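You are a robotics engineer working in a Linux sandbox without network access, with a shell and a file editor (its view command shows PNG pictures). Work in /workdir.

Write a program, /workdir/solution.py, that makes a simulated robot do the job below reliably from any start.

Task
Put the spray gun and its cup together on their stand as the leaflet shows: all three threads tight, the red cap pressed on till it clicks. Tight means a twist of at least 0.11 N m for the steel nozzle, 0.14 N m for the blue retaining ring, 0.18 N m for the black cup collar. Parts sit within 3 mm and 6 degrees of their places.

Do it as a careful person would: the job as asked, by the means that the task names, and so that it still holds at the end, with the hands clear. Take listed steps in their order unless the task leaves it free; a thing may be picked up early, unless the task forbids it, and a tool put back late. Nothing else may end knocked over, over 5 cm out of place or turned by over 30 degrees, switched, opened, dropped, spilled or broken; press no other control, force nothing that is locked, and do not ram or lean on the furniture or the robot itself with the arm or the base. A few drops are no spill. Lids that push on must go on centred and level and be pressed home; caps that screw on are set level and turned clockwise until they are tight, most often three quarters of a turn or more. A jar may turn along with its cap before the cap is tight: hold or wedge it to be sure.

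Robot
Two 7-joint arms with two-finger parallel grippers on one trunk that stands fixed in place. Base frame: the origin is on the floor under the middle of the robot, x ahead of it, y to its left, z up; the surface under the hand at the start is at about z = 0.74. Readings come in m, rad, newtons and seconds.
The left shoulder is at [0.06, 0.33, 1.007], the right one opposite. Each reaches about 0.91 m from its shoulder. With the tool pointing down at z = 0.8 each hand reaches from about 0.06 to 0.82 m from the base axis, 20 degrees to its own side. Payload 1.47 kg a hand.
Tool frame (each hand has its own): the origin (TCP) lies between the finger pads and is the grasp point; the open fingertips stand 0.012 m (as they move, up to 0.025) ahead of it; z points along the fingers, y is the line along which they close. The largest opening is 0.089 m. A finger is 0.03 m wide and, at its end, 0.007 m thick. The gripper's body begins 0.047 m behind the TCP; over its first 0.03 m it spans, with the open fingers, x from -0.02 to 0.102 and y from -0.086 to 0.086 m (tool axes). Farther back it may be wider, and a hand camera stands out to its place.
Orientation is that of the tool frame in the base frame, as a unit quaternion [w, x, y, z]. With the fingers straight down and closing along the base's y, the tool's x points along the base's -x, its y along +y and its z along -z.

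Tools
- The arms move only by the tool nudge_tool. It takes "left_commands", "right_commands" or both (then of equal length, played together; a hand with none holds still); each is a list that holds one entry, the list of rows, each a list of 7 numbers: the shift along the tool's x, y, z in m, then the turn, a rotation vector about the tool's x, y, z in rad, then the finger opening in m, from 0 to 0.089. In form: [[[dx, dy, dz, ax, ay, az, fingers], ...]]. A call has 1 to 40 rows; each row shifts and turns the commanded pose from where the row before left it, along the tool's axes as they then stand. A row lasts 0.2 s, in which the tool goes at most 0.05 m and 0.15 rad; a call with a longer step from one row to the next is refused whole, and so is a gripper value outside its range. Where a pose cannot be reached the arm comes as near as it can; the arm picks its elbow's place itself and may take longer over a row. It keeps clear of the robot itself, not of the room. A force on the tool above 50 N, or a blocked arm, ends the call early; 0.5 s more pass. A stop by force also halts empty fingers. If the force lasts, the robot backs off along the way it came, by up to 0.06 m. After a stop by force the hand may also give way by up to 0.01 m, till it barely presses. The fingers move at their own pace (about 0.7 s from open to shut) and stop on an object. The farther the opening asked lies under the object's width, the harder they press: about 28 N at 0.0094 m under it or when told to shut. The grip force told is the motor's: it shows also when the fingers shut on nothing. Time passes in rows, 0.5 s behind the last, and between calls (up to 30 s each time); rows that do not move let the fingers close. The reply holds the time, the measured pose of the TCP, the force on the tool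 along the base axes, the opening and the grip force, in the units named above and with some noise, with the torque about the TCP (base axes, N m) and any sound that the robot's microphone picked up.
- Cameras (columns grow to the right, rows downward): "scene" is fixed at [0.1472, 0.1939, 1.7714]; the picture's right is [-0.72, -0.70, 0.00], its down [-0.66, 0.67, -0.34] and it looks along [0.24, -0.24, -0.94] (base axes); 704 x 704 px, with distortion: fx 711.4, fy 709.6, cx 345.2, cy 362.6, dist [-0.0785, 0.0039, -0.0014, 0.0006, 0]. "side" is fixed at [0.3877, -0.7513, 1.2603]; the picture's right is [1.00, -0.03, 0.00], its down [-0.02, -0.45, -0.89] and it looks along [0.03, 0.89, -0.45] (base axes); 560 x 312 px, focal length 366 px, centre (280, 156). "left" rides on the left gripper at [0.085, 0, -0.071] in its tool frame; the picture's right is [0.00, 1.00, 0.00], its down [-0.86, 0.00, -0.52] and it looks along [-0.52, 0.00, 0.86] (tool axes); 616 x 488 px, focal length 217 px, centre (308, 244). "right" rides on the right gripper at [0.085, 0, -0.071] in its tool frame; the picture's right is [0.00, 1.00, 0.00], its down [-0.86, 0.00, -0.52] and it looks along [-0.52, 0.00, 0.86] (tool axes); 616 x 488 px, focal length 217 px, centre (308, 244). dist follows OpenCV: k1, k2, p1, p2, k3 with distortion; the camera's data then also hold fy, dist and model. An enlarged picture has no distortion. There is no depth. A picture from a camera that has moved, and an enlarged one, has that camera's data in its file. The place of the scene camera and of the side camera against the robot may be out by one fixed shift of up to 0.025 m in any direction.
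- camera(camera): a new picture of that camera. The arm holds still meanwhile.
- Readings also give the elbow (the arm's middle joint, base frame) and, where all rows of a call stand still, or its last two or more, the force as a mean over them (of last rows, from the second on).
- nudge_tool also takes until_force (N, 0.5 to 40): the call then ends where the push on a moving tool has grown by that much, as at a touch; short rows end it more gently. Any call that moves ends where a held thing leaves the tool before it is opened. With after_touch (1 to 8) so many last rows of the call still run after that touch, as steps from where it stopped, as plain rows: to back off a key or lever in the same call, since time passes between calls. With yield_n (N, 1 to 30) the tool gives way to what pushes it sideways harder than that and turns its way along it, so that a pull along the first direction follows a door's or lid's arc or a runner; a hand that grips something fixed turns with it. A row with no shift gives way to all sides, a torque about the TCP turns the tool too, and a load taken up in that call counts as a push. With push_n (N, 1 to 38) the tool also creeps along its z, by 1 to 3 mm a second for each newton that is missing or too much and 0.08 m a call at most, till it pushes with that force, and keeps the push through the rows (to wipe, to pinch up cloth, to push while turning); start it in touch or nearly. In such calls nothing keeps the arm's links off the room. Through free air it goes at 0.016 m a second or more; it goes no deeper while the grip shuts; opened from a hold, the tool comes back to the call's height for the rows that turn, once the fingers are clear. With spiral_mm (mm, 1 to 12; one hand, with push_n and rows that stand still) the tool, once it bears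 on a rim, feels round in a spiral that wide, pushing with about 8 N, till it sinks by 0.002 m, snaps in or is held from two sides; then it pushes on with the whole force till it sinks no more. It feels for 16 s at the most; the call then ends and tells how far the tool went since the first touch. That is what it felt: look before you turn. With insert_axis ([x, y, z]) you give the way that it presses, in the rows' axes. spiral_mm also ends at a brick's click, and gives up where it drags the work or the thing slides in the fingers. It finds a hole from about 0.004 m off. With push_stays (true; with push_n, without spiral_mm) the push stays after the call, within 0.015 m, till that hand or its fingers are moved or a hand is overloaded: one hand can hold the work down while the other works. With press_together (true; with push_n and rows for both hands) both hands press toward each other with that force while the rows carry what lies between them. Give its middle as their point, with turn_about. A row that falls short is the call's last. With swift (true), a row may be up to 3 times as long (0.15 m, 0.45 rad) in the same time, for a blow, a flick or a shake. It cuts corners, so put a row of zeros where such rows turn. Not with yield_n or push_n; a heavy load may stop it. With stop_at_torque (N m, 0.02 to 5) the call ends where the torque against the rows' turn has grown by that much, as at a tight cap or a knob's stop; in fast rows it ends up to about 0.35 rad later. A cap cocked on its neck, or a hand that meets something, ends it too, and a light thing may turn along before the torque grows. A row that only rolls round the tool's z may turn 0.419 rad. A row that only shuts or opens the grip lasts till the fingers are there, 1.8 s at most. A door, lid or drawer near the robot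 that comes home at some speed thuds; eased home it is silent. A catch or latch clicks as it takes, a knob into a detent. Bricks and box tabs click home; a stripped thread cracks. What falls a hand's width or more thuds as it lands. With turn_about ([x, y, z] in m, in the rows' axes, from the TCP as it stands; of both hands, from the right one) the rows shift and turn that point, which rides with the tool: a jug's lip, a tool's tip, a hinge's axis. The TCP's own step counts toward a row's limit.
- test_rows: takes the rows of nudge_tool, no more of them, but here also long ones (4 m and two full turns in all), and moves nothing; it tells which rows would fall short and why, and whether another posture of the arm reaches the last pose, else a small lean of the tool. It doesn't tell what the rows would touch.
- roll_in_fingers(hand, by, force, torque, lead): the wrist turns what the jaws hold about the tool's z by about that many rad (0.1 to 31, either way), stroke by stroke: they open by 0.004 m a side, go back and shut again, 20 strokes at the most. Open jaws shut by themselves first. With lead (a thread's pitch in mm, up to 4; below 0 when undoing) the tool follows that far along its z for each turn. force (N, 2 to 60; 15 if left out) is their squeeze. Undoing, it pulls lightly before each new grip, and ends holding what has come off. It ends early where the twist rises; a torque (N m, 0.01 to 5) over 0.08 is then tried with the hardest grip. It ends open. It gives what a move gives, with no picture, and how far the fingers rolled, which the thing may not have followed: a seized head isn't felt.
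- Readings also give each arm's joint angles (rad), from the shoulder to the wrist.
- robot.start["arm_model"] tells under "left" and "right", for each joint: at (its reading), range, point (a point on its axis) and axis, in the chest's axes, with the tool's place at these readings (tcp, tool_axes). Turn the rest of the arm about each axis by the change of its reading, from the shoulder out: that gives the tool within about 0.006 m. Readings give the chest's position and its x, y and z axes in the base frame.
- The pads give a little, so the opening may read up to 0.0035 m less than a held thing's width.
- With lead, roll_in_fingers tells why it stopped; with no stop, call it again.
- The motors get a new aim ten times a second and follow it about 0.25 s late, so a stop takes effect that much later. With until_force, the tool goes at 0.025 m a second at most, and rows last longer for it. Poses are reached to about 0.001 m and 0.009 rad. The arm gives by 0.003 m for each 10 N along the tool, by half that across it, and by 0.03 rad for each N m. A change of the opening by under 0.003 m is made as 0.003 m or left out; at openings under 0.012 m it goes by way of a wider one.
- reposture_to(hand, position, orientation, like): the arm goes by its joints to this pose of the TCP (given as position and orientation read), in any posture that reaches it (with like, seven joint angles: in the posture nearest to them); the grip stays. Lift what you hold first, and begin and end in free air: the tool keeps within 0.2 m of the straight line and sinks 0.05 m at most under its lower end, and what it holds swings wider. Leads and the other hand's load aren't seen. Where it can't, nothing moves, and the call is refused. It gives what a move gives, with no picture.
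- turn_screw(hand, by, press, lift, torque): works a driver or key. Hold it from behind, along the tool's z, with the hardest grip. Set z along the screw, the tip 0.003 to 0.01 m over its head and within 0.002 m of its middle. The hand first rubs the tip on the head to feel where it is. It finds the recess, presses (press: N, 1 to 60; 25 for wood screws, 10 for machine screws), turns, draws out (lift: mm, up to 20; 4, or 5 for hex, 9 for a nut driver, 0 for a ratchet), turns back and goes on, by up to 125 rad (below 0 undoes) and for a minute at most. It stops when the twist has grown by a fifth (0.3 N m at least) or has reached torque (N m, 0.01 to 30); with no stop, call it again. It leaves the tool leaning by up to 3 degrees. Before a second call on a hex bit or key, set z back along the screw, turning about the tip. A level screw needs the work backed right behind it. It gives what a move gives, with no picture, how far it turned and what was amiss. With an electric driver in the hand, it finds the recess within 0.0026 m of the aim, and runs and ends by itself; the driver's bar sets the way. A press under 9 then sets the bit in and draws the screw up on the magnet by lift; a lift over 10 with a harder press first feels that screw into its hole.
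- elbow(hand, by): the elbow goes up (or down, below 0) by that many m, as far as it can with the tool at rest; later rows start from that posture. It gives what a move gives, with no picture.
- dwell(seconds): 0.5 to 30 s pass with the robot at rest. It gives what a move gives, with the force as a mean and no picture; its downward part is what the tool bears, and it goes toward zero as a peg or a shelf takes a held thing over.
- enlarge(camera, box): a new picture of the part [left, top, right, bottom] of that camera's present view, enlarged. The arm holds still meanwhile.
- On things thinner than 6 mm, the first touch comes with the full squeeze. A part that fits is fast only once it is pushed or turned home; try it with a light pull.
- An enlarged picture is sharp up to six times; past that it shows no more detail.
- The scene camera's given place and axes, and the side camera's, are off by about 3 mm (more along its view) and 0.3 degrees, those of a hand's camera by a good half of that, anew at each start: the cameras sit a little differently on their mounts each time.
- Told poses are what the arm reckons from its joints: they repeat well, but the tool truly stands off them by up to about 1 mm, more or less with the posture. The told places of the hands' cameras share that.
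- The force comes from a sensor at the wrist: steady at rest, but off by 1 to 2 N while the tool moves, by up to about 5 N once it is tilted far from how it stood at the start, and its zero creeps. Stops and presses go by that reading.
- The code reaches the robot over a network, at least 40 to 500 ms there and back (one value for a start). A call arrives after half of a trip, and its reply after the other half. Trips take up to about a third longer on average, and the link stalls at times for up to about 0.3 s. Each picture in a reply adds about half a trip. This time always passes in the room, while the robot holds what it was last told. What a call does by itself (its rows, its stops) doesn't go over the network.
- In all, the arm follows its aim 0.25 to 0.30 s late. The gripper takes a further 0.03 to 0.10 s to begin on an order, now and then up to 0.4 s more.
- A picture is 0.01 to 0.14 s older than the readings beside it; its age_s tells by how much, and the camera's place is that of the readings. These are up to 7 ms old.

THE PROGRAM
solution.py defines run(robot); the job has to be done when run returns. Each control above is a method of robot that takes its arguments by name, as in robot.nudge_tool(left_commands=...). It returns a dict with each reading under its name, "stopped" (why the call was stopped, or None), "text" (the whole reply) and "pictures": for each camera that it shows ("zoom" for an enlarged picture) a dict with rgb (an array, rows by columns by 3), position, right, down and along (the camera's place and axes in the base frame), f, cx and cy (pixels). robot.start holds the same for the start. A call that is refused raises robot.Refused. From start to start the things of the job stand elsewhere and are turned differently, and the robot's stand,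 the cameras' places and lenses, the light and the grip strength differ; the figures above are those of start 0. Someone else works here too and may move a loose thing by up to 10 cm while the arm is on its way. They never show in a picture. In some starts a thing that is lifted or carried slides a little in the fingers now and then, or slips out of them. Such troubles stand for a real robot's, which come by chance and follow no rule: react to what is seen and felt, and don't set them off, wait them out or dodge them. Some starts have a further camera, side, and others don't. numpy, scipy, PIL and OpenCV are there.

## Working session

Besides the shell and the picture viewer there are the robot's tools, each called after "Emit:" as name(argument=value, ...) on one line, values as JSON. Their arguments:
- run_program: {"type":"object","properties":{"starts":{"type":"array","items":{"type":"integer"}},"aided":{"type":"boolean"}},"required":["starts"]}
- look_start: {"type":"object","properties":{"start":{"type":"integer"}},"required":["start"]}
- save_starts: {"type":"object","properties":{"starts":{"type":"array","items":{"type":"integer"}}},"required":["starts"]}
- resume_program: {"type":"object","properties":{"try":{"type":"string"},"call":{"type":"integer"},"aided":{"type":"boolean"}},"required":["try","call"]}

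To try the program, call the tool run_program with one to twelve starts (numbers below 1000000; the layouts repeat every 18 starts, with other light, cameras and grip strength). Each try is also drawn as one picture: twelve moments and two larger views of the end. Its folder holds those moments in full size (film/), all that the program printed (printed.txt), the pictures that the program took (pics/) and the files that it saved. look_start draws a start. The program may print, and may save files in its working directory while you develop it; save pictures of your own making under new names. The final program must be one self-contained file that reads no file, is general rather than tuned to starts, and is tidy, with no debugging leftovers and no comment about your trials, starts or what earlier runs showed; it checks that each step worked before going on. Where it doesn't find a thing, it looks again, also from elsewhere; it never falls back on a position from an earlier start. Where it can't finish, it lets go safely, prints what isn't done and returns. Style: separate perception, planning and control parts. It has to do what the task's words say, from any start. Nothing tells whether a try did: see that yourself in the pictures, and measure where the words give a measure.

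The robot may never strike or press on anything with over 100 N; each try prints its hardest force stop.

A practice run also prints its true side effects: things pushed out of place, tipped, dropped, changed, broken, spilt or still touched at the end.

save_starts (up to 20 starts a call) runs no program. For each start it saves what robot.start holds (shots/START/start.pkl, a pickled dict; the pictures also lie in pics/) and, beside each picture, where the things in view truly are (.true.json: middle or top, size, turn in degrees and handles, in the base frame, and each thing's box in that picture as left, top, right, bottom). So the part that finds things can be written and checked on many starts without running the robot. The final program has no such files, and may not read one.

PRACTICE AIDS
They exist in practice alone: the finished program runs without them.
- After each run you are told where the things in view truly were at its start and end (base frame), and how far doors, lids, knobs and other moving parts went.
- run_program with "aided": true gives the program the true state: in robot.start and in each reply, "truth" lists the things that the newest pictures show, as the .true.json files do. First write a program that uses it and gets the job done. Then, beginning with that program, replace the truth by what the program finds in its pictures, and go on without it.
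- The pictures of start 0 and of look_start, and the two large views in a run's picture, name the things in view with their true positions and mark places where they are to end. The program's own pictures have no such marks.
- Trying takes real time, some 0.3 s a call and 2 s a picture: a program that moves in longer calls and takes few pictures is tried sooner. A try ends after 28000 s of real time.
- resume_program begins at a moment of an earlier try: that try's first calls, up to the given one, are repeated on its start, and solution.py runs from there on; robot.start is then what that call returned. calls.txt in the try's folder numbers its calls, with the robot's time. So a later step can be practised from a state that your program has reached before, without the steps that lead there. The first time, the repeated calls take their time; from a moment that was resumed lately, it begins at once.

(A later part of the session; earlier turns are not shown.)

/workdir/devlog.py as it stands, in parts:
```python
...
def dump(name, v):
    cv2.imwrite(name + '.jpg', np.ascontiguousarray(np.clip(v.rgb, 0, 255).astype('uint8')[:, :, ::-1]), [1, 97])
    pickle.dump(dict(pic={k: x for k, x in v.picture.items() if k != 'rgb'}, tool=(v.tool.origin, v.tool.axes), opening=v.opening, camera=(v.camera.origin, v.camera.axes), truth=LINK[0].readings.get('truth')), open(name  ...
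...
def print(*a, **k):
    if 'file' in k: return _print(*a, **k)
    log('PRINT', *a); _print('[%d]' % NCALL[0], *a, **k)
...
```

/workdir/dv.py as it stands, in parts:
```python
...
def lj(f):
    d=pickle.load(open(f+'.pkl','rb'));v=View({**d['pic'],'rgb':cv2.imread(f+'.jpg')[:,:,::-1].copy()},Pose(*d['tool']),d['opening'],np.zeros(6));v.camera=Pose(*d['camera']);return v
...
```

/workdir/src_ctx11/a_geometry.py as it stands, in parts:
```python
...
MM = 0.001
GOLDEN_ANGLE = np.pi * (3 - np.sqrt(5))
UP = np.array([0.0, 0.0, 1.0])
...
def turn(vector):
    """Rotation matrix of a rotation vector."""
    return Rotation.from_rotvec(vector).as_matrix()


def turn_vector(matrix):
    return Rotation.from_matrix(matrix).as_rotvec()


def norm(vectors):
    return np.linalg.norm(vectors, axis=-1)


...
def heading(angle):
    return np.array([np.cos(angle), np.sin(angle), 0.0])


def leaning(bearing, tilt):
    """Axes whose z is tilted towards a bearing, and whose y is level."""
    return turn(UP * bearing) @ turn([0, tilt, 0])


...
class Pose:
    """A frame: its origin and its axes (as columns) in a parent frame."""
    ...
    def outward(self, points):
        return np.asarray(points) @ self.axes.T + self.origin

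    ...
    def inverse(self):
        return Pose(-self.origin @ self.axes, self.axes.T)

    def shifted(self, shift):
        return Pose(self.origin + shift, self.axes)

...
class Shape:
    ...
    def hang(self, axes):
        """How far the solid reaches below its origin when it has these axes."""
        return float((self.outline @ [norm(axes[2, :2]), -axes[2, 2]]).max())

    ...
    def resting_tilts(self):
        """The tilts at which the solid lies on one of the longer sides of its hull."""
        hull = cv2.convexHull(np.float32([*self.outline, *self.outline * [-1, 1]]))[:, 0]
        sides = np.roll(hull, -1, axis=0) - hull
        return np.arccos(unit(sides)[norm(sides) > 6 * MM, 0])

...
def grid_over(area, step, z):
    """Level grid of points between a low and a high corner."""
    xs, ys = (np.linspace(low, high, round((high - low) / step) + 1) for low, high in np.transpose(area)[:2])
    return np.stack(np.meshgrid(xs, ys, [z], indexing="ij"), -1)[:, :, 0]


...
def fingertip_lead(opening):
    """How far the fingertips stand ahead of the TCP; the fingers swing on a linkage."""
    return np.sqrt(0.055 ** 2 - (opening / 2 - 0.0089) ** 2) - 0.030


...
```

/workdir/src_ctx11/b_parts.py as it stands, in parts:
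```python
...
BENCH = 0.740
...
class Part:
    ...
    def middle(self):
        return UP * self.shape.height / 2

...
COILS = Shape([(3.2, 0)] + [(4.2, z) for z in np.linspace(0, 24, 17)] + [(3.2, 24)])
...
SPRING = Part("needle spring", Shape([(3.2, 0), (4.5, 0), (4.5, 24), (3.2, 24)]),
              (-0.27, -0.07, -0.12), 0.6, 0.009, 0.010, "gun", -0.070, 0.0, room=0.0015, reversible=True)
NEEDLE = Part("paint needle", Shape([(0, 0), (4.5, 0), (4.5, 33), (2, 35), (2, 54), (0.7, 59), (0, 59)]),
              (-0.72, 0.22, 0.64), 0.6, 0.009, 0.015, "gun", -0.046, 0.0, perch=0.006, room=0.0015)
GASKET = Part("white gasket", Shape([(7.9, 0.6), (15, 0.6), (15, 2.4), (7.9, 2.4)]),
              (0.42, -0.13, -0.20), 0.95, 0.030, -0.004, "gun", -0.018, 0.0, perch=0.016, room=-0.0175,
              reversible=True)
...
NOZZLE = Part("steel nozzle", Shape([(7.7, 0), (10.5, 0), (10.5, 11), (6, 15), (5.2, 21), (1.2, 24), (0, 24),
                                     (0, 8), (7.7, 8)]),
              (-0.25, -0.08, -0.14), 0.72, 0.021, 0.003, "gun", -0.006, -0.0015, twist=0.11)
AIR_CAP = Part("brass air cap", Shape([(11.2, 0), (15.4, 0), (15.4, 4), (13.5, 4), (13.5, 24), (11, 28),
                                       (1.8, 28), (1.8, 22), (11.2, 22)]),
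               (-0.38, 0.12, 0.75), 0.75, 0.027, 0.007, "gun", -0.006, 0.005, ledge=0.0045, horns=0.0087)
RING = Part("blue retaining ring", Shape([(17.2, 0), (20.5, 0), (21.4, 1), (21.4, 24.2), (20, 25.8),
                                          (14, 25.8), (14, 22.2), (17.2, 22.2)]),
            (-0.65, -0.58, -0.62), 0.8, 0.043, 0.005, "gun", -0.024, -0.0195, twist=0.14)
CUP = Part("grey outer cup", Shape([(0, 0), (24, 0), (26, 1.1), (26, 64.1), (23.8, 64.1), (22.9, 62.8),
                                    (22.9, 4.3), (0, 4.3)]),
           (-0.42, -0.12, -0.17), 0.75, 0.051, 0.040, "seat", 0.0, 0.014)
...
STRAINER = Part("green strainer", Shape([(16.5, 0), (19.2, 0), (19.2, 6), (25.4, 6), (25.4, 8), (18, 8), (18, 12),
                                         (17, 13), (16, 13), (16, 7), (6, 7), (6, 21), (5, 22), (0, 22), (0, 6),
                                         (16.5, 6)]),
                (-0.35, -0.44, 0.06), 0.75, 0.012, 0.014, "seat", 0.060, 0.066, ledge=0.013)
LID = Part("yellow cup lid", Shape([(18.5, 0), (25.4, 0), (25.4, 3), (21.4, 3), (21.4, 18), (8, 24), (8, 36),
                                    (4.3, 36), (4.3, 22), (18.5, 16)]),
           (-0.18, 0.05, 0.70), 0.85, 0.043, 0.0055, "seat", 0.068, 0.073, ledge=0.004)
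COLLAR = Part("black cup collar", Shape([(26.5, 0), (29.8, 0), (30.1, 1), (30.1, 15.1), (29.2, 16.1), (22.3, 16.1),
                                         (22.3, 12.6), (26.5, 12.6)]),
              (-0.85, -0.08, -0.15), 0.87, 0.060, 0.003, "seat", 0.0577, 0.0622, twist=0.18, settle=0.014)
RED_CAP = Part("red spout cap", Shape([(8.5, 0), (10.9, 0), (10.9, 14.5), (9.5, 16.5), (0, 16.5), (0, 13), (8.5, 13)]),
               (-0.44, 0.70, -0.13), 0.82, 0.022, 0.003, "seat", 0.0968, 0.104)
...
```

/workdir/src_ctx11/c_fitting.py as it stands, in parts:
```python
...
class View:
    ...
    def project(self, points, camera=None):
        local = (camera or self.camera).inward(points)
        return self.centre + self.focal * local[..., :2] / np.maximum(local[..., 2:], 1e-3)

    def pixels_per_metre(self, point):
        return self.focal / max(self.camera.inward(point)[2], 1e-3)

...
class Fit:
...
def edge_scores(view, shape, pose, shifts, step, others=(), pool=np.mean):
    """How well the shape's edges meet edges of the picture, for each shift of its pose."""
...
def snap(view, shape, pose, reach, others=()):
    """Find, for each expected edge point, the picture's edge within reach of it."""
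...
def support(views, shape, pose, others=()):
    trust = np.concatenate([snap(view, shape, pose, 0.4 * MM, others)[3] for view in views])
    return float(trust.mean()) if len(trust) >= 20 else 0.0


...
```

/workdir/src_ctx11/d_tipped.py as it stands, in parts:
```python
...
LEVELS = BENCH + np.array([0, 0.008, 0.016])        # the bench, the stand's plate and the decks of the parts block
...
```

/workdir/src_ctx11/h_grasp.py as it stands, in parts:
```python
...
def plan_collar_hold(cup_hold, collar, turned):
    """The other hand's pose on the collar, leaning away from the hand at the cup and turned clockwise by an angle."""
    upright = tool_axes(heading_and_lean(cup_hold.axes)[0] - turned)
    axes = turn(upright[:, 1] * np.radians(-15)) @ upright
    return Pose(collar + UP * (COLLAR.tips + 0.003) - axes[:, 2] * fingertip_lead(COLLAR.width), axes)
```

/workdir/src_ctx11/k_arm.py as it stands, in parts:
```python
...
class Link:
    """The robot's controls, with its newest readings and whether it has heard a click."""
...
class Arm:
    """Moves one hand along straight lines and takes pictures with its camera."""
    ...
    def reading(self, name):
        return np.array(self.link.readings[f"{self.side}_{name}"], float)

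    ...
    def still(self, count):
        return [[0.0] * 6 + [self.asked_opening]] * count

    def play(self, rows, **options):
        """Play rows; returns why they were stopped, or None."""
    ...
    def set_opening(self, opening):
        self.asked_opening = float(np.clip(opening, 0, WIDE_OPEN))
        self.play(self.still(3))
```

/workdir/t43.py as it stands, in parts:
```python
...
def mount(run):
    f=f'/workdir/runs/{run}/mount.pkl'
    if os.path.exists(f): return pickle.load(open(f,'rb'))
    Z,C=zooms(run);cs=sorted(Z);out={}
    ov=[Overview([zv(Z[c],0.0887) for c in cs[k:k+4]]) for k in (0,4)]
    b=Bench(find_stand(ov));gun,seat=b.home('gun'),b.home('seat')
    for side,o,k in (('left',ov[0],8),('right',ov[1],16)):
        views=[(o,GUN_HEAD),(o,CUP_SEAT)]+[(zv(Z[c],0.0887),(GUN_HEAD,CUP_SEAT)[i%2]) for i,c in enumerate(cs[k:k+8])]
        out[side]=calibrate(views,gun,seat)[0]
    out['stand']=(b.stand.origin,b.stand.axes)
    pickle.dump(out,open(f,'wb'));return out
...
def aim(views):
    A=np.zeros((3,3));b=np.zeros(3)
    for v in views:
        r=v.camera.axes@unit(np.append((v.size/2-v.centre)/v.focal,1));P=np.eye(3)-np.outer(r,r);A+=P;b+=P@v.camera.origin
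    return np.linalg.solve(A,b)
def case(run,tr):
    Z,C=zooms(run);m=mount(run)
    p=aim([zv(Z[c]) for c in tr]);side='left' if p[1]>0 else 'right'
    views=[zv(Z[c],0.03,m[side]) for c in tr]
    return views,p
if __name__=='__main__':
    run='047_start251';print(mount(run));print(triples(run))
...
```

View /workdir/pics/g.png

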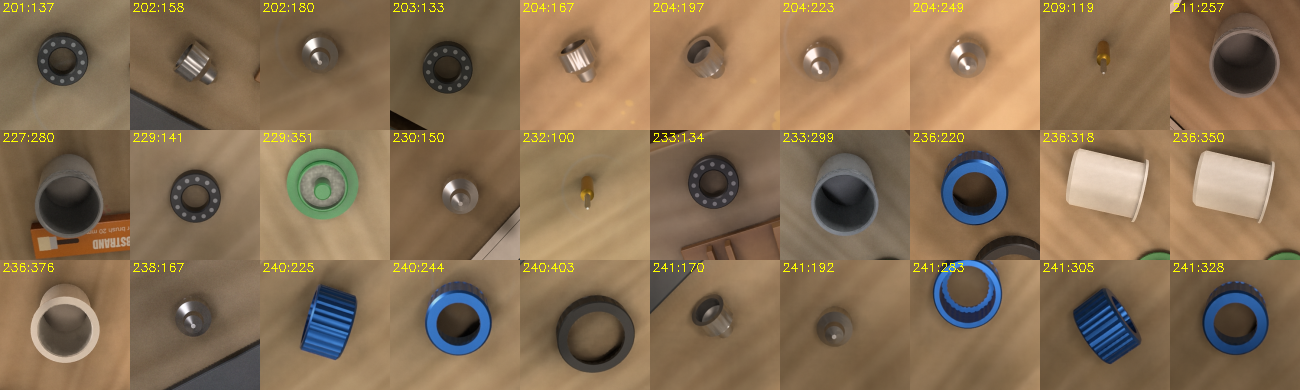

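```bash
cd /workdir && cat > t47.py <<'EOF'
# labelled inspections: (run, first call, part, present)
from t43 import *
S=[]
def add(run,part,present,*calls):
    for c in calls: S.append((f'{run[:3]}_start{run[3:]}',c,part,present))
add('047251','NOZZLE',1,216,383,165);add('039202','NOZZLE',1,158);add('039204','NOZZLE',1,167,197);add('047241','NOZZLE',1,170,192)
add('034157','NOZZLE',1,207,231);add('034161','NOZZLE',1,131);add('034163','NOZZLE',1,186)
add('047251','NOZZLE',0,236,275,291,308,339,373,401)
add('034156','SPRING',1,73);add('034157','SPRING',1,77);add('034161','SPRING',1,77);add('034163','SPRING',1,77)
add('047251','SPRING',0,236,275,339,401)
add('033152','NEEDLE',1,108,218);add('034157','NEEDLE',1,131);add('034158','NEEDLE',1,80);add('034163','NEEDLE',1,129);add('039209','NEEDLE',1,119)
add('047251','NEEDLE',0,236,275,339,401)
add('033150','RED_CAP',1,233);add('034162','RED_CAP',1,128);add('034163','RED_CAP',1,358);add('033146','RED_CAP',0,517,570)
add('034156','AIR_CAP',1,288);add('034161','AIR_CAP',1,357,382);add('047251','AIR_CAP',0,236)
add('047240','RING',1,225);add('047241','RING',1,305,283);add('041218','RING',1,154);add('047251','RING',0,236,401)
add('043236','LINER',1,318);add('034162','CUP',1,223);add('034161','COLLAR',1,296,273);add('047240','COLLAR',1,403)
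add('039201','BAFFLE',1,137);add('047251','BAFFLE',0,236,401);add('047251','GASKET',0,236,339);add('047251','COLLAR',0,401);add('047251','CUP',0,339)
def load(run,c):
    d=f'/workdir/runs/{run}'
    if os.path.exists(f'{d}/v{c:03d}.pkl'):
        views=[lj(f'{d}/v{k:03d}') for k in (c,c+2,c+4)];return views,aim(views)
    return case(run,(c,c+2,c+4))
if __name__=='__main__':
    ims=[]
    for run,c,part,pr in S:
        v,p=load(run,c)
        if part in('RED_CAP','AIR_CAP','COLLAR','CUP','LINER') and pr:
            im=v[0].rgb[:,:,::-1];im=cv2.resize(im,(126,100),interpolation=cv2.INTER_AREA);cv2.putText(im,f'{part[:3]}{run[-3:]}:{c}',(2,11),0,.4,(0,255,255));ims.append(im)
    cv2.imwrite('pics/g.png',np.hstack(ims));print(len(S),[(p.name,np.degrees(p.shape.resting_tilts).round()) for p in (NOZZLE,NEEDLE,SPRING,AIR_CAP,RED_CAP,RING,GASKET,LID,STRAINER)])
EOF
python3 t47.py; grep -n "def leaning" -A5 src/a_geometry.py
```

```text
64 [('steel nozzle', array([118., 118.,  90.,   0.,  90.], dtype=float32)), ('paint needle', array([97., 97., 90.,  0., 90.], dtype=float32)), ('needle spring', array([180.,  90.,   0.,  90.], dtype=float32)), ('brass air cap', array([ 95., 180.,  95.,   0.], dtype=float32)), ('red spout cap', array([180.,  90.,   0.,  90.], dtype=float32)), ('blue retaining ring', array([180.,  90.,   0.,  90.], dtype=float32)), ('white gasket', array([180.,   0.], dtype=float32)), ('yellow cup lid', array([105., 127., 180., 127., 105.,   0.], dtype=float32)), ('green strainer', array([146., 180., 146.,  44.,   0.,  44.], dtype=float32))]
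45:def leaning(bearing, tilt):
46-    """Axes whose z is tilted towards a bearing, and whose y is level."""
47-    return turn(UP * bearing) @ turn([0, tilt, 0])
48-
49-
50-def wrap(angle, period=2 * np.pi):
```

View /workdir/pics/g.png

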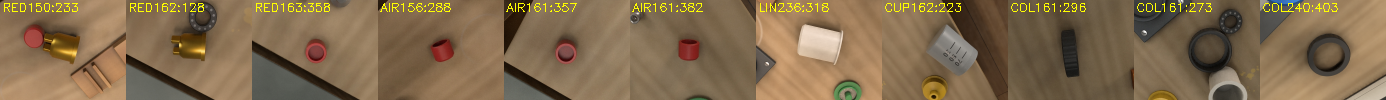

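```bash
cd /workdir && python3 - <<'EOF'
s=open('t47.py').read()
s=s.replace("add('033150','RED_CAP',1,233);add('034162','RED_CAP',1,128)","add('033150','AIR_CAP',1,233);add('034162','AIR_CAP',1,128)").replace("add('034156','AIR_CAP',1,288);add('034161','AIR_CAP',1,357,382)","add('034156','RED_CAP',1,288);add('034161','RED_CAP',1,382)")
open('t47.py','w').write(s)
EOF
cat > t48.py <<'EOF'
from t47 import *
from multiprocessing import Pool
def candidates(views, part, point, reach, others):
    shape = COILS if part is SPRING else part.shape
    edge_length = np.pi * shape.outline[:, 0].sum() + 2 * shape.height
    def total(scores, axis):
        return np.maximum(scores, -0.25).sum(axis)
    def best_shifted(middle, axes, shifts, step):
        pose, grain = Pose(middle - axes @ part.middle, axes), 0.6 * MM if part is SPRING else step
        matched = np.mean([edge_scores(view, shape, pose, shifts, grain, others, total) for view in views], axis=0)
        lowest = pose.origin[2] - shape.hang(axes)
        gaps = np.abs(lowest + shifts[:, 2:] - LEVELS).min(axis=1)
        scores = (matched * max(2 * grain, shape.radius / 8) / edge_length
                  - 0.1 * (middle[2] - lowest) / part.size - 10 * np.clip(gaps - step, 0, 4 * MM))
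        return Fit(pose.shifted(shifts[np.argmax(scores)]), scores.max())
    def polished(fit, step):
        cube = np.array(list(product((-step, 0, step), repeat=3)))
        turns = [turn(way / part.size) for way in cube[cube[:, 2] == 0]]
        for _ in range(3):
            fit = max((best_shifted(fit.pose.outward(part.middle), fit.pose.axes @ more, cube, step) for more in turns),
                      key=lambda fit: fit.support)
        return fit
    def narrowed(attitudes, step, counts):
        square = np.array([[-reach, -reach], [reach, reach]])
        shifts = np.concatenate([grid_over(square, step, rise).reshape(-1, 3) for rise in LEVELS - BENCH])
        fits = [best_shifted(np.append(point[:2], BENCH + shape.hang(axes) + axes[2] @ part.middle), axes, shifts, step)
                for axes in attitudes]
        for count in counts:
            fits.sort(key=lambda fit: -fit.support)
            unlike = [fit for index, fit in enumerate(fits)
                      if all(fit.pose.axes[:, 2] @ better.pose.axes[:, 2] < 0.97 for better in fits[:index])]
            step = max(step / 2, 0.5 * MM)
            fits = [polished(fit, step) for fit in unlike[:count]]
        return fits
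    step = min(part.size / 10, shape.radius / 2)
    tilts = np.arccos(np.linspace(1, 0, 300) if part.reversible else np.linspace(1, -1, 600))
    t=time.time()
    out={'any':narrowed([leaning(i * GOLDEN_ANGLE, tilt) for i, tilt in enumerate(tilts)], step, (20, 6, 3))}
    t1=time.time()
    rest=[leaning(b,tilt) for tilt in np.unique(part.shape.resting_tilts.round(3)) for b in np.linspace(0,2*np.pi,1+int(72*np.sin(tilt)+.5),endpoint=False)]
    out['rest']=narrowed(rest,step/2,(8,4,3))
    return {k:[(f.pose.origin,f.pose.axes,f.support) for f in v] for k,v in out.items()},(t1-t,time.time()-t1)
def job(a):
    run,c,name,pr=a;cv2.setNumThreads(1)
    v,p=load(run,c);p=p+[.0007,.0007,0]
    r,t=candidates(v,globals()[name],p,0.02,[])
    pickle.dump(r,open(f'cands/{run}_{c}_{name}.pkl','wb'))
    print(run,c,name,pr,np.round(t),{k:[(round(s,2),round(np.degrees(Pose(o,a).tilt))) for o,a,s in x] for k,x in r.items()},flush=True)
if __name__=='__main__':
    os.makedirs('cands',exist_ok=True)
    with Pool(2) as P: P.map(job,S,1)
EOF
OMP_NUM_THREADS=1 OPENBLAS_NUM_THREADS=1 nohup python3 t48.py > t48.out 2>&1 &
sleep 420; sed 's/np.float64//g; s/[()]//g' t48.out | cut -c1-150
```

```text
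047_start251 383 NOZZLE 1 [41. 58.] {'any': [0.12, 70, 0.12, 73, 0.09, 84], 'rest': [0.23, 90, 0.13, 64, 0.12, 90]}
047_start251 216 NOZZLE 1 [44. 60.] {'any': [0.12, 75, 0.12, 70, 0.12, 73], 'rest': [0.22, 88, 0.15, 73, 0.13, 66]}
039_start202 158 NOZZLE 1 [31. 52.] {'any': [0.34, 89, 0.15, 77, 0.11, 72], 'rest': [0.35, 90, 0.14, 86, 0.12, 62]}
047_start251 165 NOZZLE 1 [40. 61.] {'any': [0.36, 1, 0.16, 74, 0.11, 52], 'rest': [0.36, 0, 0.13, 62, 0.11, 59]}
039_start204 167 NOZZLE 1 [38. 60.] {'any': [0.29, 88, 0.15, 90, 0.14, 72], 'rest': [0.29, 88, 0.15, 88, 0.13, 88]}
039_start204 197 NOZZLE 1 [37. 61.] {'any': [0.43, 61, 0.14, 49, 0.13, 42], 'rest': [0.43, 62, 0.13, 62, 0.11, 68]}
047_start241 170 NOZZLE 1 [38. 55.] {'any': [0.49, 63, 0.18, 64, 0.15, 83], 'rest': [0.49, 62, 0.13, 86, 0.13, 68]}
047_start241 192 NOZZLE 1 [37. 58.] {'any': [0.37, 3, 0.13, 51, 0.13, 54], 'rest': [0.37, 3, 0.13, 60, 0.13, 50]}
```

```bash
cd /workdir && grep -n "def plan_cup_hold" -A32 src/h_grasp.py; sed -n 1,52p src/k_arm.py; sed -n 110,175p src/k_arm.py | grep -n "def "; cat build.sh
```

```text
132:def plan_cup_hold(stand, seat):
133-    """The hand's pose that holds the cup by its wall: across the stand, from the robot's side, nearly level."""
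134-    across = stand.axes[:, 1] * np.sign(stand.axes[:, 1] @ seat)
135-    upright = tool_axes(np.arctan2(across[1], across[0]))
136-    axes = turn(upright[:, 1] * np.radians(70)) @ upright
137-    return Pose(seat + UP * 0.034 - axes[:, 2] * 0.017, axes)
138-
139-
140-def plan_collar_hold(cup_hold, collar, turned):
141-    """The other hand's pose on the collar, leaning away from the hand at the cup and turned clockwise by an angle."""
142-    upright = tool_axes(heading_and_lean(cup_hold.axes)[0] - turned)
143-    axes = turn(upright[:, 1] * np.radians(-15)) @ upright
144-    return Pose(collar + UP * (COLLAR.tips + 0.003) - axes[:, 2] * fingertip_lead(COLLAR.width), axes)


# =============================================================================
# Control: one arm with its hand and camera
# =============================================================================

class Trouble(Exception):
    """A step did not go as planned."""


class Link:
    """The robot's controls, with its newest readings and whether it has heard a click."""

    def __init__(self, robot):
        self.robot, self.start = robot, robot.start
        self.readings, self.heard_click = dict(robot.start), False

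    def call(self, control, **arguments):
        try:
            reply = getattr(self.robot, control)(**arguments)
        except self.robot.Refused as refusal:
            raise Trouble(f"{control} was refused: {refusal}") from refusal
        self.readings.update(reply)
        sounds = [line for line in reply["text"].splitlines() if line.startswith("heard")]
        self.heard_click |= any("snap" in sound or "click" in sound for sound in sounds)
        return reply


class Arm:
    """Moves one hand along straight lines and takes pictures with its camera."""

    def __init__(self, link, side):
        self.link, self.side = link, side
        self.reach = Reach(side, link.start["arm_model"][side], link.start["chest position"])
        self.lens = link.start["pictures"][side]
        self.mount_error = np.zeros(6)
        self.asked_opening = min(self.opening, WIDE_OPEN)
        self.camera_in_tool = self.pose.inverse() * Pose(self.lens["position"], camera_axes(self.lens))

    # ---- readings ----

    def reading(self, name):
        return np.array(self.link.readings[f"{self.side}_{name}"], float)

    @property
    def pose(self):
        w, x, y, z = self.reading("orientation")
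        return Pose(self.reading("position"), Rotation.from_quat([x, y, z, w]).as_matrix())

    @property
    def opening(self):
        return float(self.reading("gripper_width"))
5:    def still(self, count):
8:    def play(self, rows, **options):
17:    def move(self, *waypoints, step=0.04):
29:    def settle(self, goal, tolerance=0.35 * MM):
37:    def feel(self, goal, force, step=2 * MM):
41:    def back_off(self, distance):
44:    def swing(self, goal):
51:    def set_opening(self, opening):
#!/bin/bash
# build.sh [dev files...] : joins src into solution.py
cd /workdir; cat src/[a-y]_*.py "$@" > solution.py; python3 -m py_compile solution.py && wc -l solution.py
```

```bash
cd /workdir && cat > ex20.py <<'EOF'


def run(robot):
    link = Link(robot)
    if "left" not in link.start.get("pictures", {}) or "arm_model" not in link.start:
        import pickle
        first = pickle.load(open("/workdir/shots/12/start.pkl", "rb"))
        link.start = first
        link.readings = dict(first)
        turner, holder = Arm(link, "left"), Arm(link, "right")
        link.readings.update(robot.start)
    else:
        turner, holder = Arm(link, "left"), Arm(link, "right")
    holder.asked_opening = CUP.width - 0.008
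    pose = turner.pose
    collar = pose.origin + pose.axes[:, 2] * fingertip_lead(COLLAR.width) - UP * (COLLAR.tips + 0.003)
    print("collar", collar, "holder", holder.opening, holder.reading("finger_force"))
    grips = [plan_collar_hold(holder.pose, collar, angle) for angle in np.arange(-0.35, 0.36, 0.07)]
    for stroke in range(6):
        turner.asked_opening = COLLAR.width + 0.010
        turner.play(turner.still(2))
        turner.move(grips[0])
        a, b = turner.twist, holder.twist
        turner.set_opening(0)
        A, B = [], []
        for grip, next_grip in zip(grips, grips[1:]):
            move = grip.inverse() * next_grip
            turner.play([[*move.origin.tolist(), *turn_vector(move.axes).tolist(), 0]])
            A.append(turner.twist - a), B.append(b - holder.twist)
        print(stroke, "zero", round(a, 3), round(b, 3), "grip", turner.reading("finger_force"), holder.reading("finger_force"),
              "force", turner.reading("contact_force"))
        print("  turner", np.round(A, 2), "\n  holder", np.round(B, 2))
EOF
ls shots/12/start.pkl && ./build.sh ex20.py
```

```text
shots/12/start.pkl
2264 solution.py
```

Emit:
resume_program(try="047_start246", call=386, aided=true)

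```text
start 246: the program ran to its end; ended at 889 s after 79 calls; force stops 0; side effects: sg cup is still touched; sg collar is still touched; picture: runs/048_start246/film.png
truly, at the start (base frame, m): needle spring middle [0.418, -0.141, 0.752], turned -2.0 degrees; paint needle middle [0.403, 0.001, 0.775], turned -82.0 degrees; white gasket middle [0.411, -0.053, 0.757], turned -82.0 degrees; black baffle ring middle [0.608, -0.267, 0.744], turned 139.0 degrees; brass air cap middle [0.313, -0.123, 0.758], turned 90.0 degrees; grey outer cup middle [0.538, 0.292, 0.772], turned -105.0 degrees; white cup liner middle [0.38, 0.155, 0.769], turned 134.0 degrees; green strainer middle [0.439, 0.313, 0.751], turned 126.0 degrees; yellow cup lid middle [0.573, 0.177, 0.758], turned -158.0 degrees; steel nozzle middle [0.615, -0.09, 0.752], turned -5.0 degrees; blue retaining ring middle [0.39, -0.274, 0.753], turned 43.0 degrees; black cup collar middle [0.604, 0.038, 0.748], turned -5.0 degrees; red spout cap middle [0.374, -0.186, 0.748], turned -65.0 degrees; parts block middle [0.404, -0.004, 0.748], turned -82.0 degrees
truly, at the end (base frame, m): needle spring middle [0.52, -0.044, 0.826], turned -9.0 degrees; paint needle middle [0.52, -0.045, 0.867], turned -101.0 degrees; white gasket middle [0.52, -0.045, 0.867], turned -86.0 degrees; black baffle ring middle [0.52, -0.044, 0.873], turned 170.0 degrees; brass air cap middle [0.52, -0.044, 0.896], turned 90.0 degrees; grey outer cup middle [0.52, 0.061, 0.78], turned -65.0 degrees; white cup liner middle [0.52, 0.06, 0.785], turned 48.0 degrees; green strainer middle [0.52, 0.06, 0.819], turned 31.0 degrees; yellow cup lid middle [0.52, 0.06, 0.834], turned -169.0 degrees; steel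 nozzle middle [0.52, -0.045, 0.89], turned -7.0 degrees; blue retaining ring middle [0.52, -0.045, 0.873], turned 66.0 degrees; black cup collar middle [0.52, 0.06, 0.826], turned 69.0 degrees; red spout cap middle [0.374, -0.186, 0.748], turned -65.0 degrees; parts block middle [0.403, -0.003, 0.748], turned -83.0 degrees; spray gun leaflet middle [0.785, 0.059, 0.873], turned -79.0 degrees; orange brush box middle [0.585, 0.375, 0.748], turned -6.0 degrees
truly, parts that move: white mailer right front ear turns from 90 (shut) to 0 (open) degrees: -0 at the start, -0 to -0 on the way, -0 at the end; white mailer right inner wall turns from 90 (shut) to 0 (open) degrees: 0 at the start, 0 to 0 on the way, 0 at the end; white mailer right wall top turns from 90 (shut) to 0 (open) degrees: 0 at the start, 0 to 0 on the way, 0 at the end
collar [0.51924507 0.05946019 0.80614174] holder 0.052 22.6
0 zero -0.03 -0.15 grip 27.8 23.2 force [0. 0. 3.]
  turner [-0.01  0.   -0.01 -0.02 -0.01 -0.01  0.   -0.01  0.    0.  ] 
  holder [-0.06  0.   -0.02  0.    0.02 -0.01  0.01  0.    0.03  0.02]
1 zero -0.04 -0.16 grip 28.0 22.9 force [-0.4 -0.1  2.4]
  turner [0.   0.01 0.01 0.   0.01 0.   0.   0.01 0.   0.01] 
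  holder [-0.01 -0.01  0.   -0.01  0.01 -0.01 -0.01  0.01  0.   -0.03]
2 zero -0.04 -0.15 grip 27.6 22.2 force [-0.5 -0.5  0.8]
  turner [ 0.    0.    0.01  0.01 -0.01  0.    0.01  0.    0.01 -0.01] 
  holder [ 0.    0.   -0.01 -0.02  0.01 -0.01 -0.03  0.    0.   -0.01]
3 zero -0.04 -0.12 grip 28.2 23.2 force [-0.8  1.4  0.4]
  turner [0.01 0.01 0.01 0.01 0.01 0.   0.01 0.   0.01 0.02] 
  holder [-0.01  0.01  0.01  0.    0.02  0.02  0.05  0.03 -0.01  0.01]
4 zero -0.02 -0.13 grip 27.7 22.3 force [-0.7  2.8  2.2]
  turner [-0.03 -0.02 -0.01 -0.01 -0.02  0.    0.    0.01  0.    0.  ] 
  holder [0.03 0.04 0.06 0.09 0.06 0.07 0.07 0.04 0.06 0.06]
5 zero -0.03 -0.19 grip 27.6 22.9 force [ 0.  -0.7  0. ]
  turner [-0.01  0.   -0.01  0.    0.   -0.01 -0.01 -0.01 -0.01 -0.01] 
  holder [-0.01  0.   -0.01 -0.02 -0.01 -0.03 -0.01 -0.02  0.01 -0.02]
```

```bash
cd /workdir && cp final_v3.py solution.py; sleep 240; sed 's/np.float64//g; s/[()]//g; s/_start//; s/[{}'"'"']//g' t48.out | tail -n +9 | cut -c1-150
```

```text
034157 207 NOZZLE 1 [35. 50.] any: [0.44, 62, 0.15, 75, 0.14, 89], rest: [0.47, 62, 0.18, 90, 0.17, 71]
034157 231 NOZZLE 1 [34. 51.] any: [0.31, 88, 0.15, 89, 0.13, 70], rest: [0.31, 88, 0.17, 88, 0.15, 69]
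034161 131 NOZZLE 1 [33. 52.] any: [0.4, 64, 0.14, 76, 0.14, 55], rest: [0.41, 62, 0.13, 66, 0.12, 64]
034163 186 NOZZLE 1 [32. 59.] any: [0.41, 60, 0.17, 71, 0.17, 72], rest: [0.41, 62, 0.14, 64, 0.14, 64]
047251 236 NOZZLE 0 [36. 57.] any: [0.26, 77, 0.14, 75, 0.12, 87], rest: [0.23, 85, 0.14, 66, 0.13, 86]
047251 275 NOZZLE 0 [36. 59.] any: [0.19, 73, 0.15, 77, 0.1, 85], rest: [0.13, 90, 0.15, 77, 0.12, 68]
047251 291 NOZZLE 0 [37. 57.] any: [0.26, 74, 0.2, 84, 0.19, 75], rest: [0.23, 83, 0.16, 86, 0.13, 64]
047251 308 NOZZLE 0 [37. 58.] any: [0.18, 85, 0.08, 74, 0.06, 75], rest: [0.19, 88, 0.12, 64, 0.12, 85]
047251 339 NOZZLE 0 [37. 58.] any: [0.2, 73, 0.18, 88, 0.15, 82], rest: [0.17, 88, 0.15, 83, 0.13, 68]
047251 373 NOZZLE 0 [36. 54.] any: [0.18, 88, 0.17, 87, 0.14, 71], rest: [0.19, 88, 0.17, 86, 0.12, 69]
047251 401 NOZZLE 0 [32. 57.] any: [0.2, 72, 0.19, 82, 0.17, 88], rest: [0.19, 75, 0.16, 88, 0.13, 62]
034156 73 SPRING 1 [66. 79.] any: [0.27, 87, 0.27, 88, 0.06, 19], rest: [0.27, 90, 0.27, 90, 0.05, 7]
034157 77 SPRING 1 [67. 82.] any: [0.24, 87, 0.23, 86, 0.1, 51], rest: [0.23, 88, 0.23, 86, 0.06, 2]
034161 77 SPRING 1 [74. 88.] any: [0.27, 88, 0.27, 87, 0.07, 14], rest: [0.29, 88, 0.28, 90, 0.04, 0]
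034163 77 SPRING 1 [76. 89.] any: [0.28, 84, 0.27, 90, 0.06, 6], rest: [0.29, 90, 0.28, 90, 0.05, 90]
047251 236 SPRING 0 [76. 94.] any: [0.13, 84, 0.11, 88, 0.07, 23], rest: [0.13, 86, 0.13, 86, 0.05, 8]
047251 275 SPRING 0 [82. 88.] any: [0.14, 17, 0.14, 10, 0.14, 15], rest: [0.16, 11, 0.15, 11, 0.07, 90]
047251 339 SPRING 0 [79. 84.] any: [0.12, 83, 0.11, 81, 0.08, 73], rest: [0.11, 83, 0.11, 83, 0.02, 83]
033152 108 NEEDLE 1 [24. 28.] any: [0.56, 88, 0.33, 77, 0.29, 53], rest: [0.56, 89, 0.38, 88, 0.1, 2]
047251 401 SPRING 0 [70. 82.] any: [0.16, 85, 0.15, 86, 0.05, 89], rest: [0.16, 88, 0.15, 88, 0.05, 90]
033152 218 NEEDLE 1 [25. 20.] any: [0.56, 90, 0.34, 78, 0.26, 63], rest: [0.56, 90, 0.38, 88, 0.11, 6]
034157 131 NEEDLE 1 [23. 25.] any: [0.58, 89, 0.42, 86, 0.25, 58], rest: [0.53, 84, 0.41, 86, 0.12, 0]
034158 80 NEEDLE 1 [27. 22.] any: [0.42, 69, 0.3, 78, 0.25, 37], rest: [0.35, 82, 0.3, 78, 0.12, 82]
034163 129 NEEDLE 1 [23. 22.] any: [0.44, 11, 0.11, 77, 0.08, 83], rest: [0.19, 4, 0.17, 89, 0.1, 82]
039209 119 NEEDLE 1 [22. 23.] any: [0.55, 0, 0.11, 20, 0.08, 7], rest: [0.55, 0, 0.08, 82, 0.07, 90]
047251 236 NEEDLE 0 [23. 21.] any: [0.23, 85, 0.21, 87, 0.12, 40], rest: [0.24, 82, 0.21, 87, 0.15, 85]
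047251 275 NEEDLE 0 [23. 26.] any: [0.17, 74, 0.14, 77, 0.08, 22], rest: [0.19, 90, 0.17, 83, 0.1, 82]
047251 339 NEEDLE 0 [24. 22.] any: [0.21, 12, 0.16, 78, 0.15, 66], rest: [0.16, 86, 0.15, 83, 0.18, 10]
047251 401 NEEDLE 0 [24. 24.] any: [0.17, 72, 0.15, 43, 0.14, 66], rest: [0.18, 82, 0.13, 89, 0.1, 84]
033150 233 AIR_CAP 1 [32. 26.] any: [0.32, 82, 0.19, 82, 0.14, 78], rest: [0.33, 85, 0.19, 83, 0.11, 85]
034162 128 AIR_CAP 1 [39. 28.] any: [0.36, 86, 0.13, 76, 0.09, 78], rest: [0.36, 86, 0.12, 86, 0.1, 87]
034163 358 RED_CAP 1 [44. 49.] any: [0.63, 0, 0.43, 4, 0.18, 68], rest: [0.62, 2, 0.43, 3, 0.15, 86]
```

```bash
cd /workdir && cat > t49.py <<'EOF'
from t47 import *
def allround(view,shape,pose):
    pts,n,found,tr=snap(view,shape,pose,0.4*MM,())
    if len(tr)<12: return 0,0
    px=view.project(pose.outward(pts));k=view.pixels_per_metre(pose.origin)
    w=1/(np.exp(-(norm(px[:,None]-px)/(k*0.7*MM))**2)).sum(1)
    dirs=np.array([heading(a)[:2] for a in np.arange(8)*np.pi/8])
    f=w[:,None]*(n@dirs.T)**2
    return (w@tr)/w.sum(),((tr@f)/f.sum(0)).min()
for run,c,name,pr in S:
    f=f'cands/{run}_{c}_{name}.pkl'
    if not os.path.exists(f): continue
    r=pickle.load(open(f,'rb'));part=globals()[name]
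    o,a,s=max(r['any']+r['rest'],key=lambda x:x[2]);pose=Pose(o,a);v,p=load(run,c)
    m=np.array([allround(x,part.shape,pose) for x in v])
    print('TRUE ' if pr else 'false',name[:6],run[-3:],c,'score %.2f sup %.2f | even %.2f  dir %.2f  (/clarity)'%(s,support(v,part.shape,pose)/part.clarity,*(m.mean(0)/part.clarity)))
EOF
sleep 500; python3 t49.py | sed 's/ (\/clarity)//' | paste - -
```

```text
TRUE  NOZZLE 251 216 score 0.22 sup 0.71 | even 0.73  dir 0.64 	TRUE  NOZZLE 251 383 score 0.23 sup 0.77 | even 0.79  dir 0.71 
TRUE  NOZZLE 251 165 score 0.36 sup 0.98 | even 0.96  dir 0.91 	TRUE  NOZZLE 202 158 score 0.35 sup 0.86 | even 0.92  dir 0.84 
TRUE  NOZZLE 204 167 score 0.29 sup 0.79 | even 0.85  dir 0.76 	TRUE  NOZZLE 204 197 score 0.43 sup 0.91 | even 0.94  dir 0.90 
TRUE  NOZZLE 241 170 score 0.49 sup 0.97 | even 0.98  dir 0.93 	TRUE  NOZZLE 241 192 score 0.37 sup 0.93 | even 0.90  dir 0.78 
TRUE  NOZZLE 157 207 score 0.47 sup 1.00 | even 1.00  dir 0.95 	TRUE  NOZZLE 157 231 score 0.31 sup 0.73 | even 0.72  dir 0.65 
TRUE  NOZZLE 161 131 score 0.41 sup 0.89 | even 0.89  dir 0.80 	TRUE  NOZZLE 163 186 score 0.41 sup 0.84 | even 0.85  dir 0.76 
false NOZZLE 251 236 score 0.26 sup 0.50 | even 0.44  dir 0.22 	false NOZZLE 251 275 score 0.19 sup 0.50 | even 0.38  dir 0.31 
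false NOZZLE 251 291 score 0.26 sup 0.51 | even 0.43  dir 0.13 	false NOZZLE 251 308 score 0.19 sup 0.45 | even 0.43  dir 0.14 
false NOZZLE 251 339 score 0.20 sup 0.39 | even 0.31  dir 0.08 	false NOZZLE 251 373 score 0.19 sup 0.48 | even 0.34  dir 0.19 
false NOZZLE 251 401 score 0.20 sup 0.45 | even 0.38  dir 0.16 	TRUE  SPRING 156 73 score 0.27 sup 0.52 | even 0.50  dir 0.37 
TRUE  SPRING 157 77 score 0.24 sup 0.72 | even 0.61  dir 0.47 	TRUE  SPRING 161 77 score 0.29 sup 0.60 | even 0.53  dir 0.44 
TRUE  SPRING 163 77 score 0.29 sup 0.54 | even 0.47  dir 0.27 	false SPRING 251 236 score 0.13 sup 0.37 | even 0.20  dir 0.05 
false SPRING 251 275 score 0.16 sup 0.37 | even 0.33  dir 0.28 	false SPRING 251 339 score 0.12 sup 0.51 | even 0.22  dir 0.05 
false SPRING 251 401 score 0.16 sup 0.37 | even 0.25  dir 0.07 	TRUE  NEEDLE 152 108 score 0.56 sup 0.99 | even 1.11  dir 0.79 
TRUE  NEEDLE 152 218 score 0.56 sup 0.78 | even 0.87  dir 0.77 	TRUE  NEEDLE 157 131 score 0.58 sup 1.07 | even 1.25  dir 0.77 
TRUE  NEEDLE 158 80 score 0.42 sup 0.69 | even 0.77  dir 0.55 	TRUE  NEEDLE 163 129 score 0.44 sup 0.91 | even 0.87  dir 0.55 
TRUE  NEEDLE 209 119 score 0.55 sup 1.33 | even 1.34  dir 1.23 	false NEEDLE 251 236 score 0.24 sup 0.50 | even 0.54  dir 0.39 
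false NEEDLE 251 275 score 0.19 sup 0.46 | even 0.53  dir 0.45 	false NEEDLE 251 339 score 0.21 sup 0.59 | even 0.44  dir 0.19 
false NEEDLE 251 401 score 0.18 sup 0.47 | even 0.50  dir 0.27 	TRUE  AIR_CA 150 233 score 0.33 sup 0.80 | even 0.84  dir 0.73 
TRUE  AIR_CA 162 128 score 0.36 sup 0.75 | even 0.72  dir 0.68 	TRUE  RED_CA 163 358 score 0.63 sup 0.94 | even 0.93  dir 0.89 
false RED_CA 146 517 score 0.31 sup 0.58 | even 0.48  dir 0.25 	false RED_CA 146 570 score 0.31 sup 0.60 | even 0.51  dir 0.36 
TRUE  RED_CA 156 288 score 0.43 sup 0.81 | even 0.87  dir 0.80 	TRUE  RED_CA 161 382 score 0.45 sup 0.89 | even 0.92  dir 0.88 
false AIR_CA 251 236 score 0.10 sup 0.43 | even 0.35  dir 0.26 	TRUE  RING 240 225 score 0.49 sup 0.89 | even 0.95  dir 0.89 
TRUE  RING 241 305 score 0.45 sup 0.85 | even 0.88  dir 0.82 	TRUE  RING 241 283 score 0.81 sup 0.95 | even 0.95  dir 0.88 
TRUE  RING 218 154 score 0.11 sup 0.24 | even 0.25  dir 0.21 	false RING 251 236 score 0.06 sup 0.32 | even 0.36  dir 0.27 
false RING 251 401 score 0.08 sup 0.27 | even 0.26  dir 0.18 	TRUE  LINER 236 318 score 0.45 sup 0.98 | even 1.03  dir 0.96 
TRUE  CUP 162 223 score 0.35 sup 0.88 | even 0.95  dir 0.87 	TRUE  COLLAR 161 296 score 0.38 sup 0.72 | even 0.74  dir 0.72 
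TRUE  COLLAR 161 273 score 0.64 sup 0.79 | even 0.77  dir 0.71 	TRUE  COLLAR 240 403 score 0.66 sup 0.86 | even 0.86  dir 0.79 
TRUE  BAFFLE 201 137 score 0.96 sup 1.00 | even 1.00  dir 0.98 	
```

```bash
cd /workdir && cat > t50.py <<'EOF'
from t47 import *
def allround(view,shape,pose,weigh):
    pts,n,found,tr=snap(view,shape,pose,0.4*MM,())
    if len(tr)<12: return 0
    px=view.project(pose.outward(pts));k=view.pixels_per_metre(pose.origin)
    w=1/(np.exp(-(norm(px[:,None]-px)/(k*0.7*MM))**2)).sum(1) if weigh else np.ones(len(tr))
    dirs=np.array([heading(a)[:2] for a in np.arange(8)*np.pi/8])
    f=w[:,None]*(n@dirs.T)**2
    return ((tr@f)/f.sum(0)).min()
R={}
for run,c,name,pr in S:
    f=f'cands/{run}_{c}_{name}.pkl'
    if not os.path.exists(f): continue
    r=pickle.load(open(f,'rb'));part=globals()[name]
    o,a,s=max(r['any']+r['rest'],key=lambda x:x[2]);pose=Pose(o,a);v,p=load(run,c)
    if c==154: cv2.imwrite('pics/g.png',np.hstack([cv2.resize(x.rgb[:,:,::-1],(308,244)) for x in v]));print(p,o);continue
    row=[s]
    for shape in (part.shape,COILS if part is SPRING else part.shape):
      for weigh in (1,0):
        m=np.sort([allround(x,shape,pose,weigh) for x in v])/part.clarity;row+=[m.mean(),m[1:].mean()]
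    R.setdefault((name,pr),[]).append(row)
print('score | weighted mean, best2 | plain mean, best2 | coils: same')
for (name,pr),rows in sorted(R.items()): print(name.ljust(8),'TRUE  min' if pr else 'false max',len(rows),(np.min if pr else np.max)(rows,axis=0)[:9 if name=='SPRING' else 5])
EOF
python3 t50.py; grep "anyhow" runs/041_start218/log.txt | cut -c1-200; pgrep -f t48.py | wc -l
```

```text
[ 0.58 -0.04  0.75] [ 0.58 -0.04  0.77]
score | weighted mean, best2 | plain mean, best2 | coils: same
AIR_CAP  false max 1 [0.1  0.26 0.35 0.29 0.4 ]
AIR_CAP  TRUE  min 2 [0.33 0.68 0.7  0.7  0.73]
BAFFLE   false max 1 [0.35 0.18 0.24 0.17 0.23]
BAFFLE   TRUE  min 1 [0.96 0.98 0.99 0.97 0.98]
COLLAR   TRUE  min 3 [0.38 0.71 0.79 0.7  0.76]
CUP      TRUE  min 1 [0.35 0.87 0.94 0.83 0.89]
GASKET   false max 2 [0.44 0.35 0.49 0.34 0.48]
LINER    TRUE  min 1 [0.45 0.96 0.99 0.92 0.93]
NEEDLE   false max 4 [0.24 0.45 0.5  0.37 0.46]
NEEDLE   TRUE  min 6 [0.42 0.55 0.64 0.43 0.5 ]
NOZZLE   false max 7 [0.26 0.31 0.33 0.29 0.31]
NOZZLE   TRUE  min 12 [0.22 0.64 0.67 0.6  0.68]
RED_CAP  false max 2 [0.31 0.36 0.38 0.35 0.37]
RED_CAP  TRUE  min 3 [0.43 0.8  0.83 0.73 0.78]
RING     false max 2 [0.08 0.27 0.35 0.24 0.29]
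RING     TRUE  min 3 [0.45 0.82 0.83 0.81 0.84]
SPRING   false max 4 [0.16 0.28 0.35 0.27 0.33 0.39 0.44 0.55 0.66]
SPRING   TRUE  min 4 [0.24 0.27 0.29 0.29 0.32 0.45 0.5  0.4  0.46]
[158]   anyhow black baffle ring v154 v156 v158 at [582.0, -36.5, 748.0] score 0.00 sup 0.74 tilt 14 mid [577.4, -39.8, 747.4] true ([-0.4, -0.2, 0.6], 16)
[184]   anyhow black baffle ring v180 v182 v184 at [632.8, -30.3, 783.1] score 0.00 sup 0.87 tilt 0 mid [635.1, -29.8, 743.8] true ([-0.1, -0.2, 0.2], 0)
3
```

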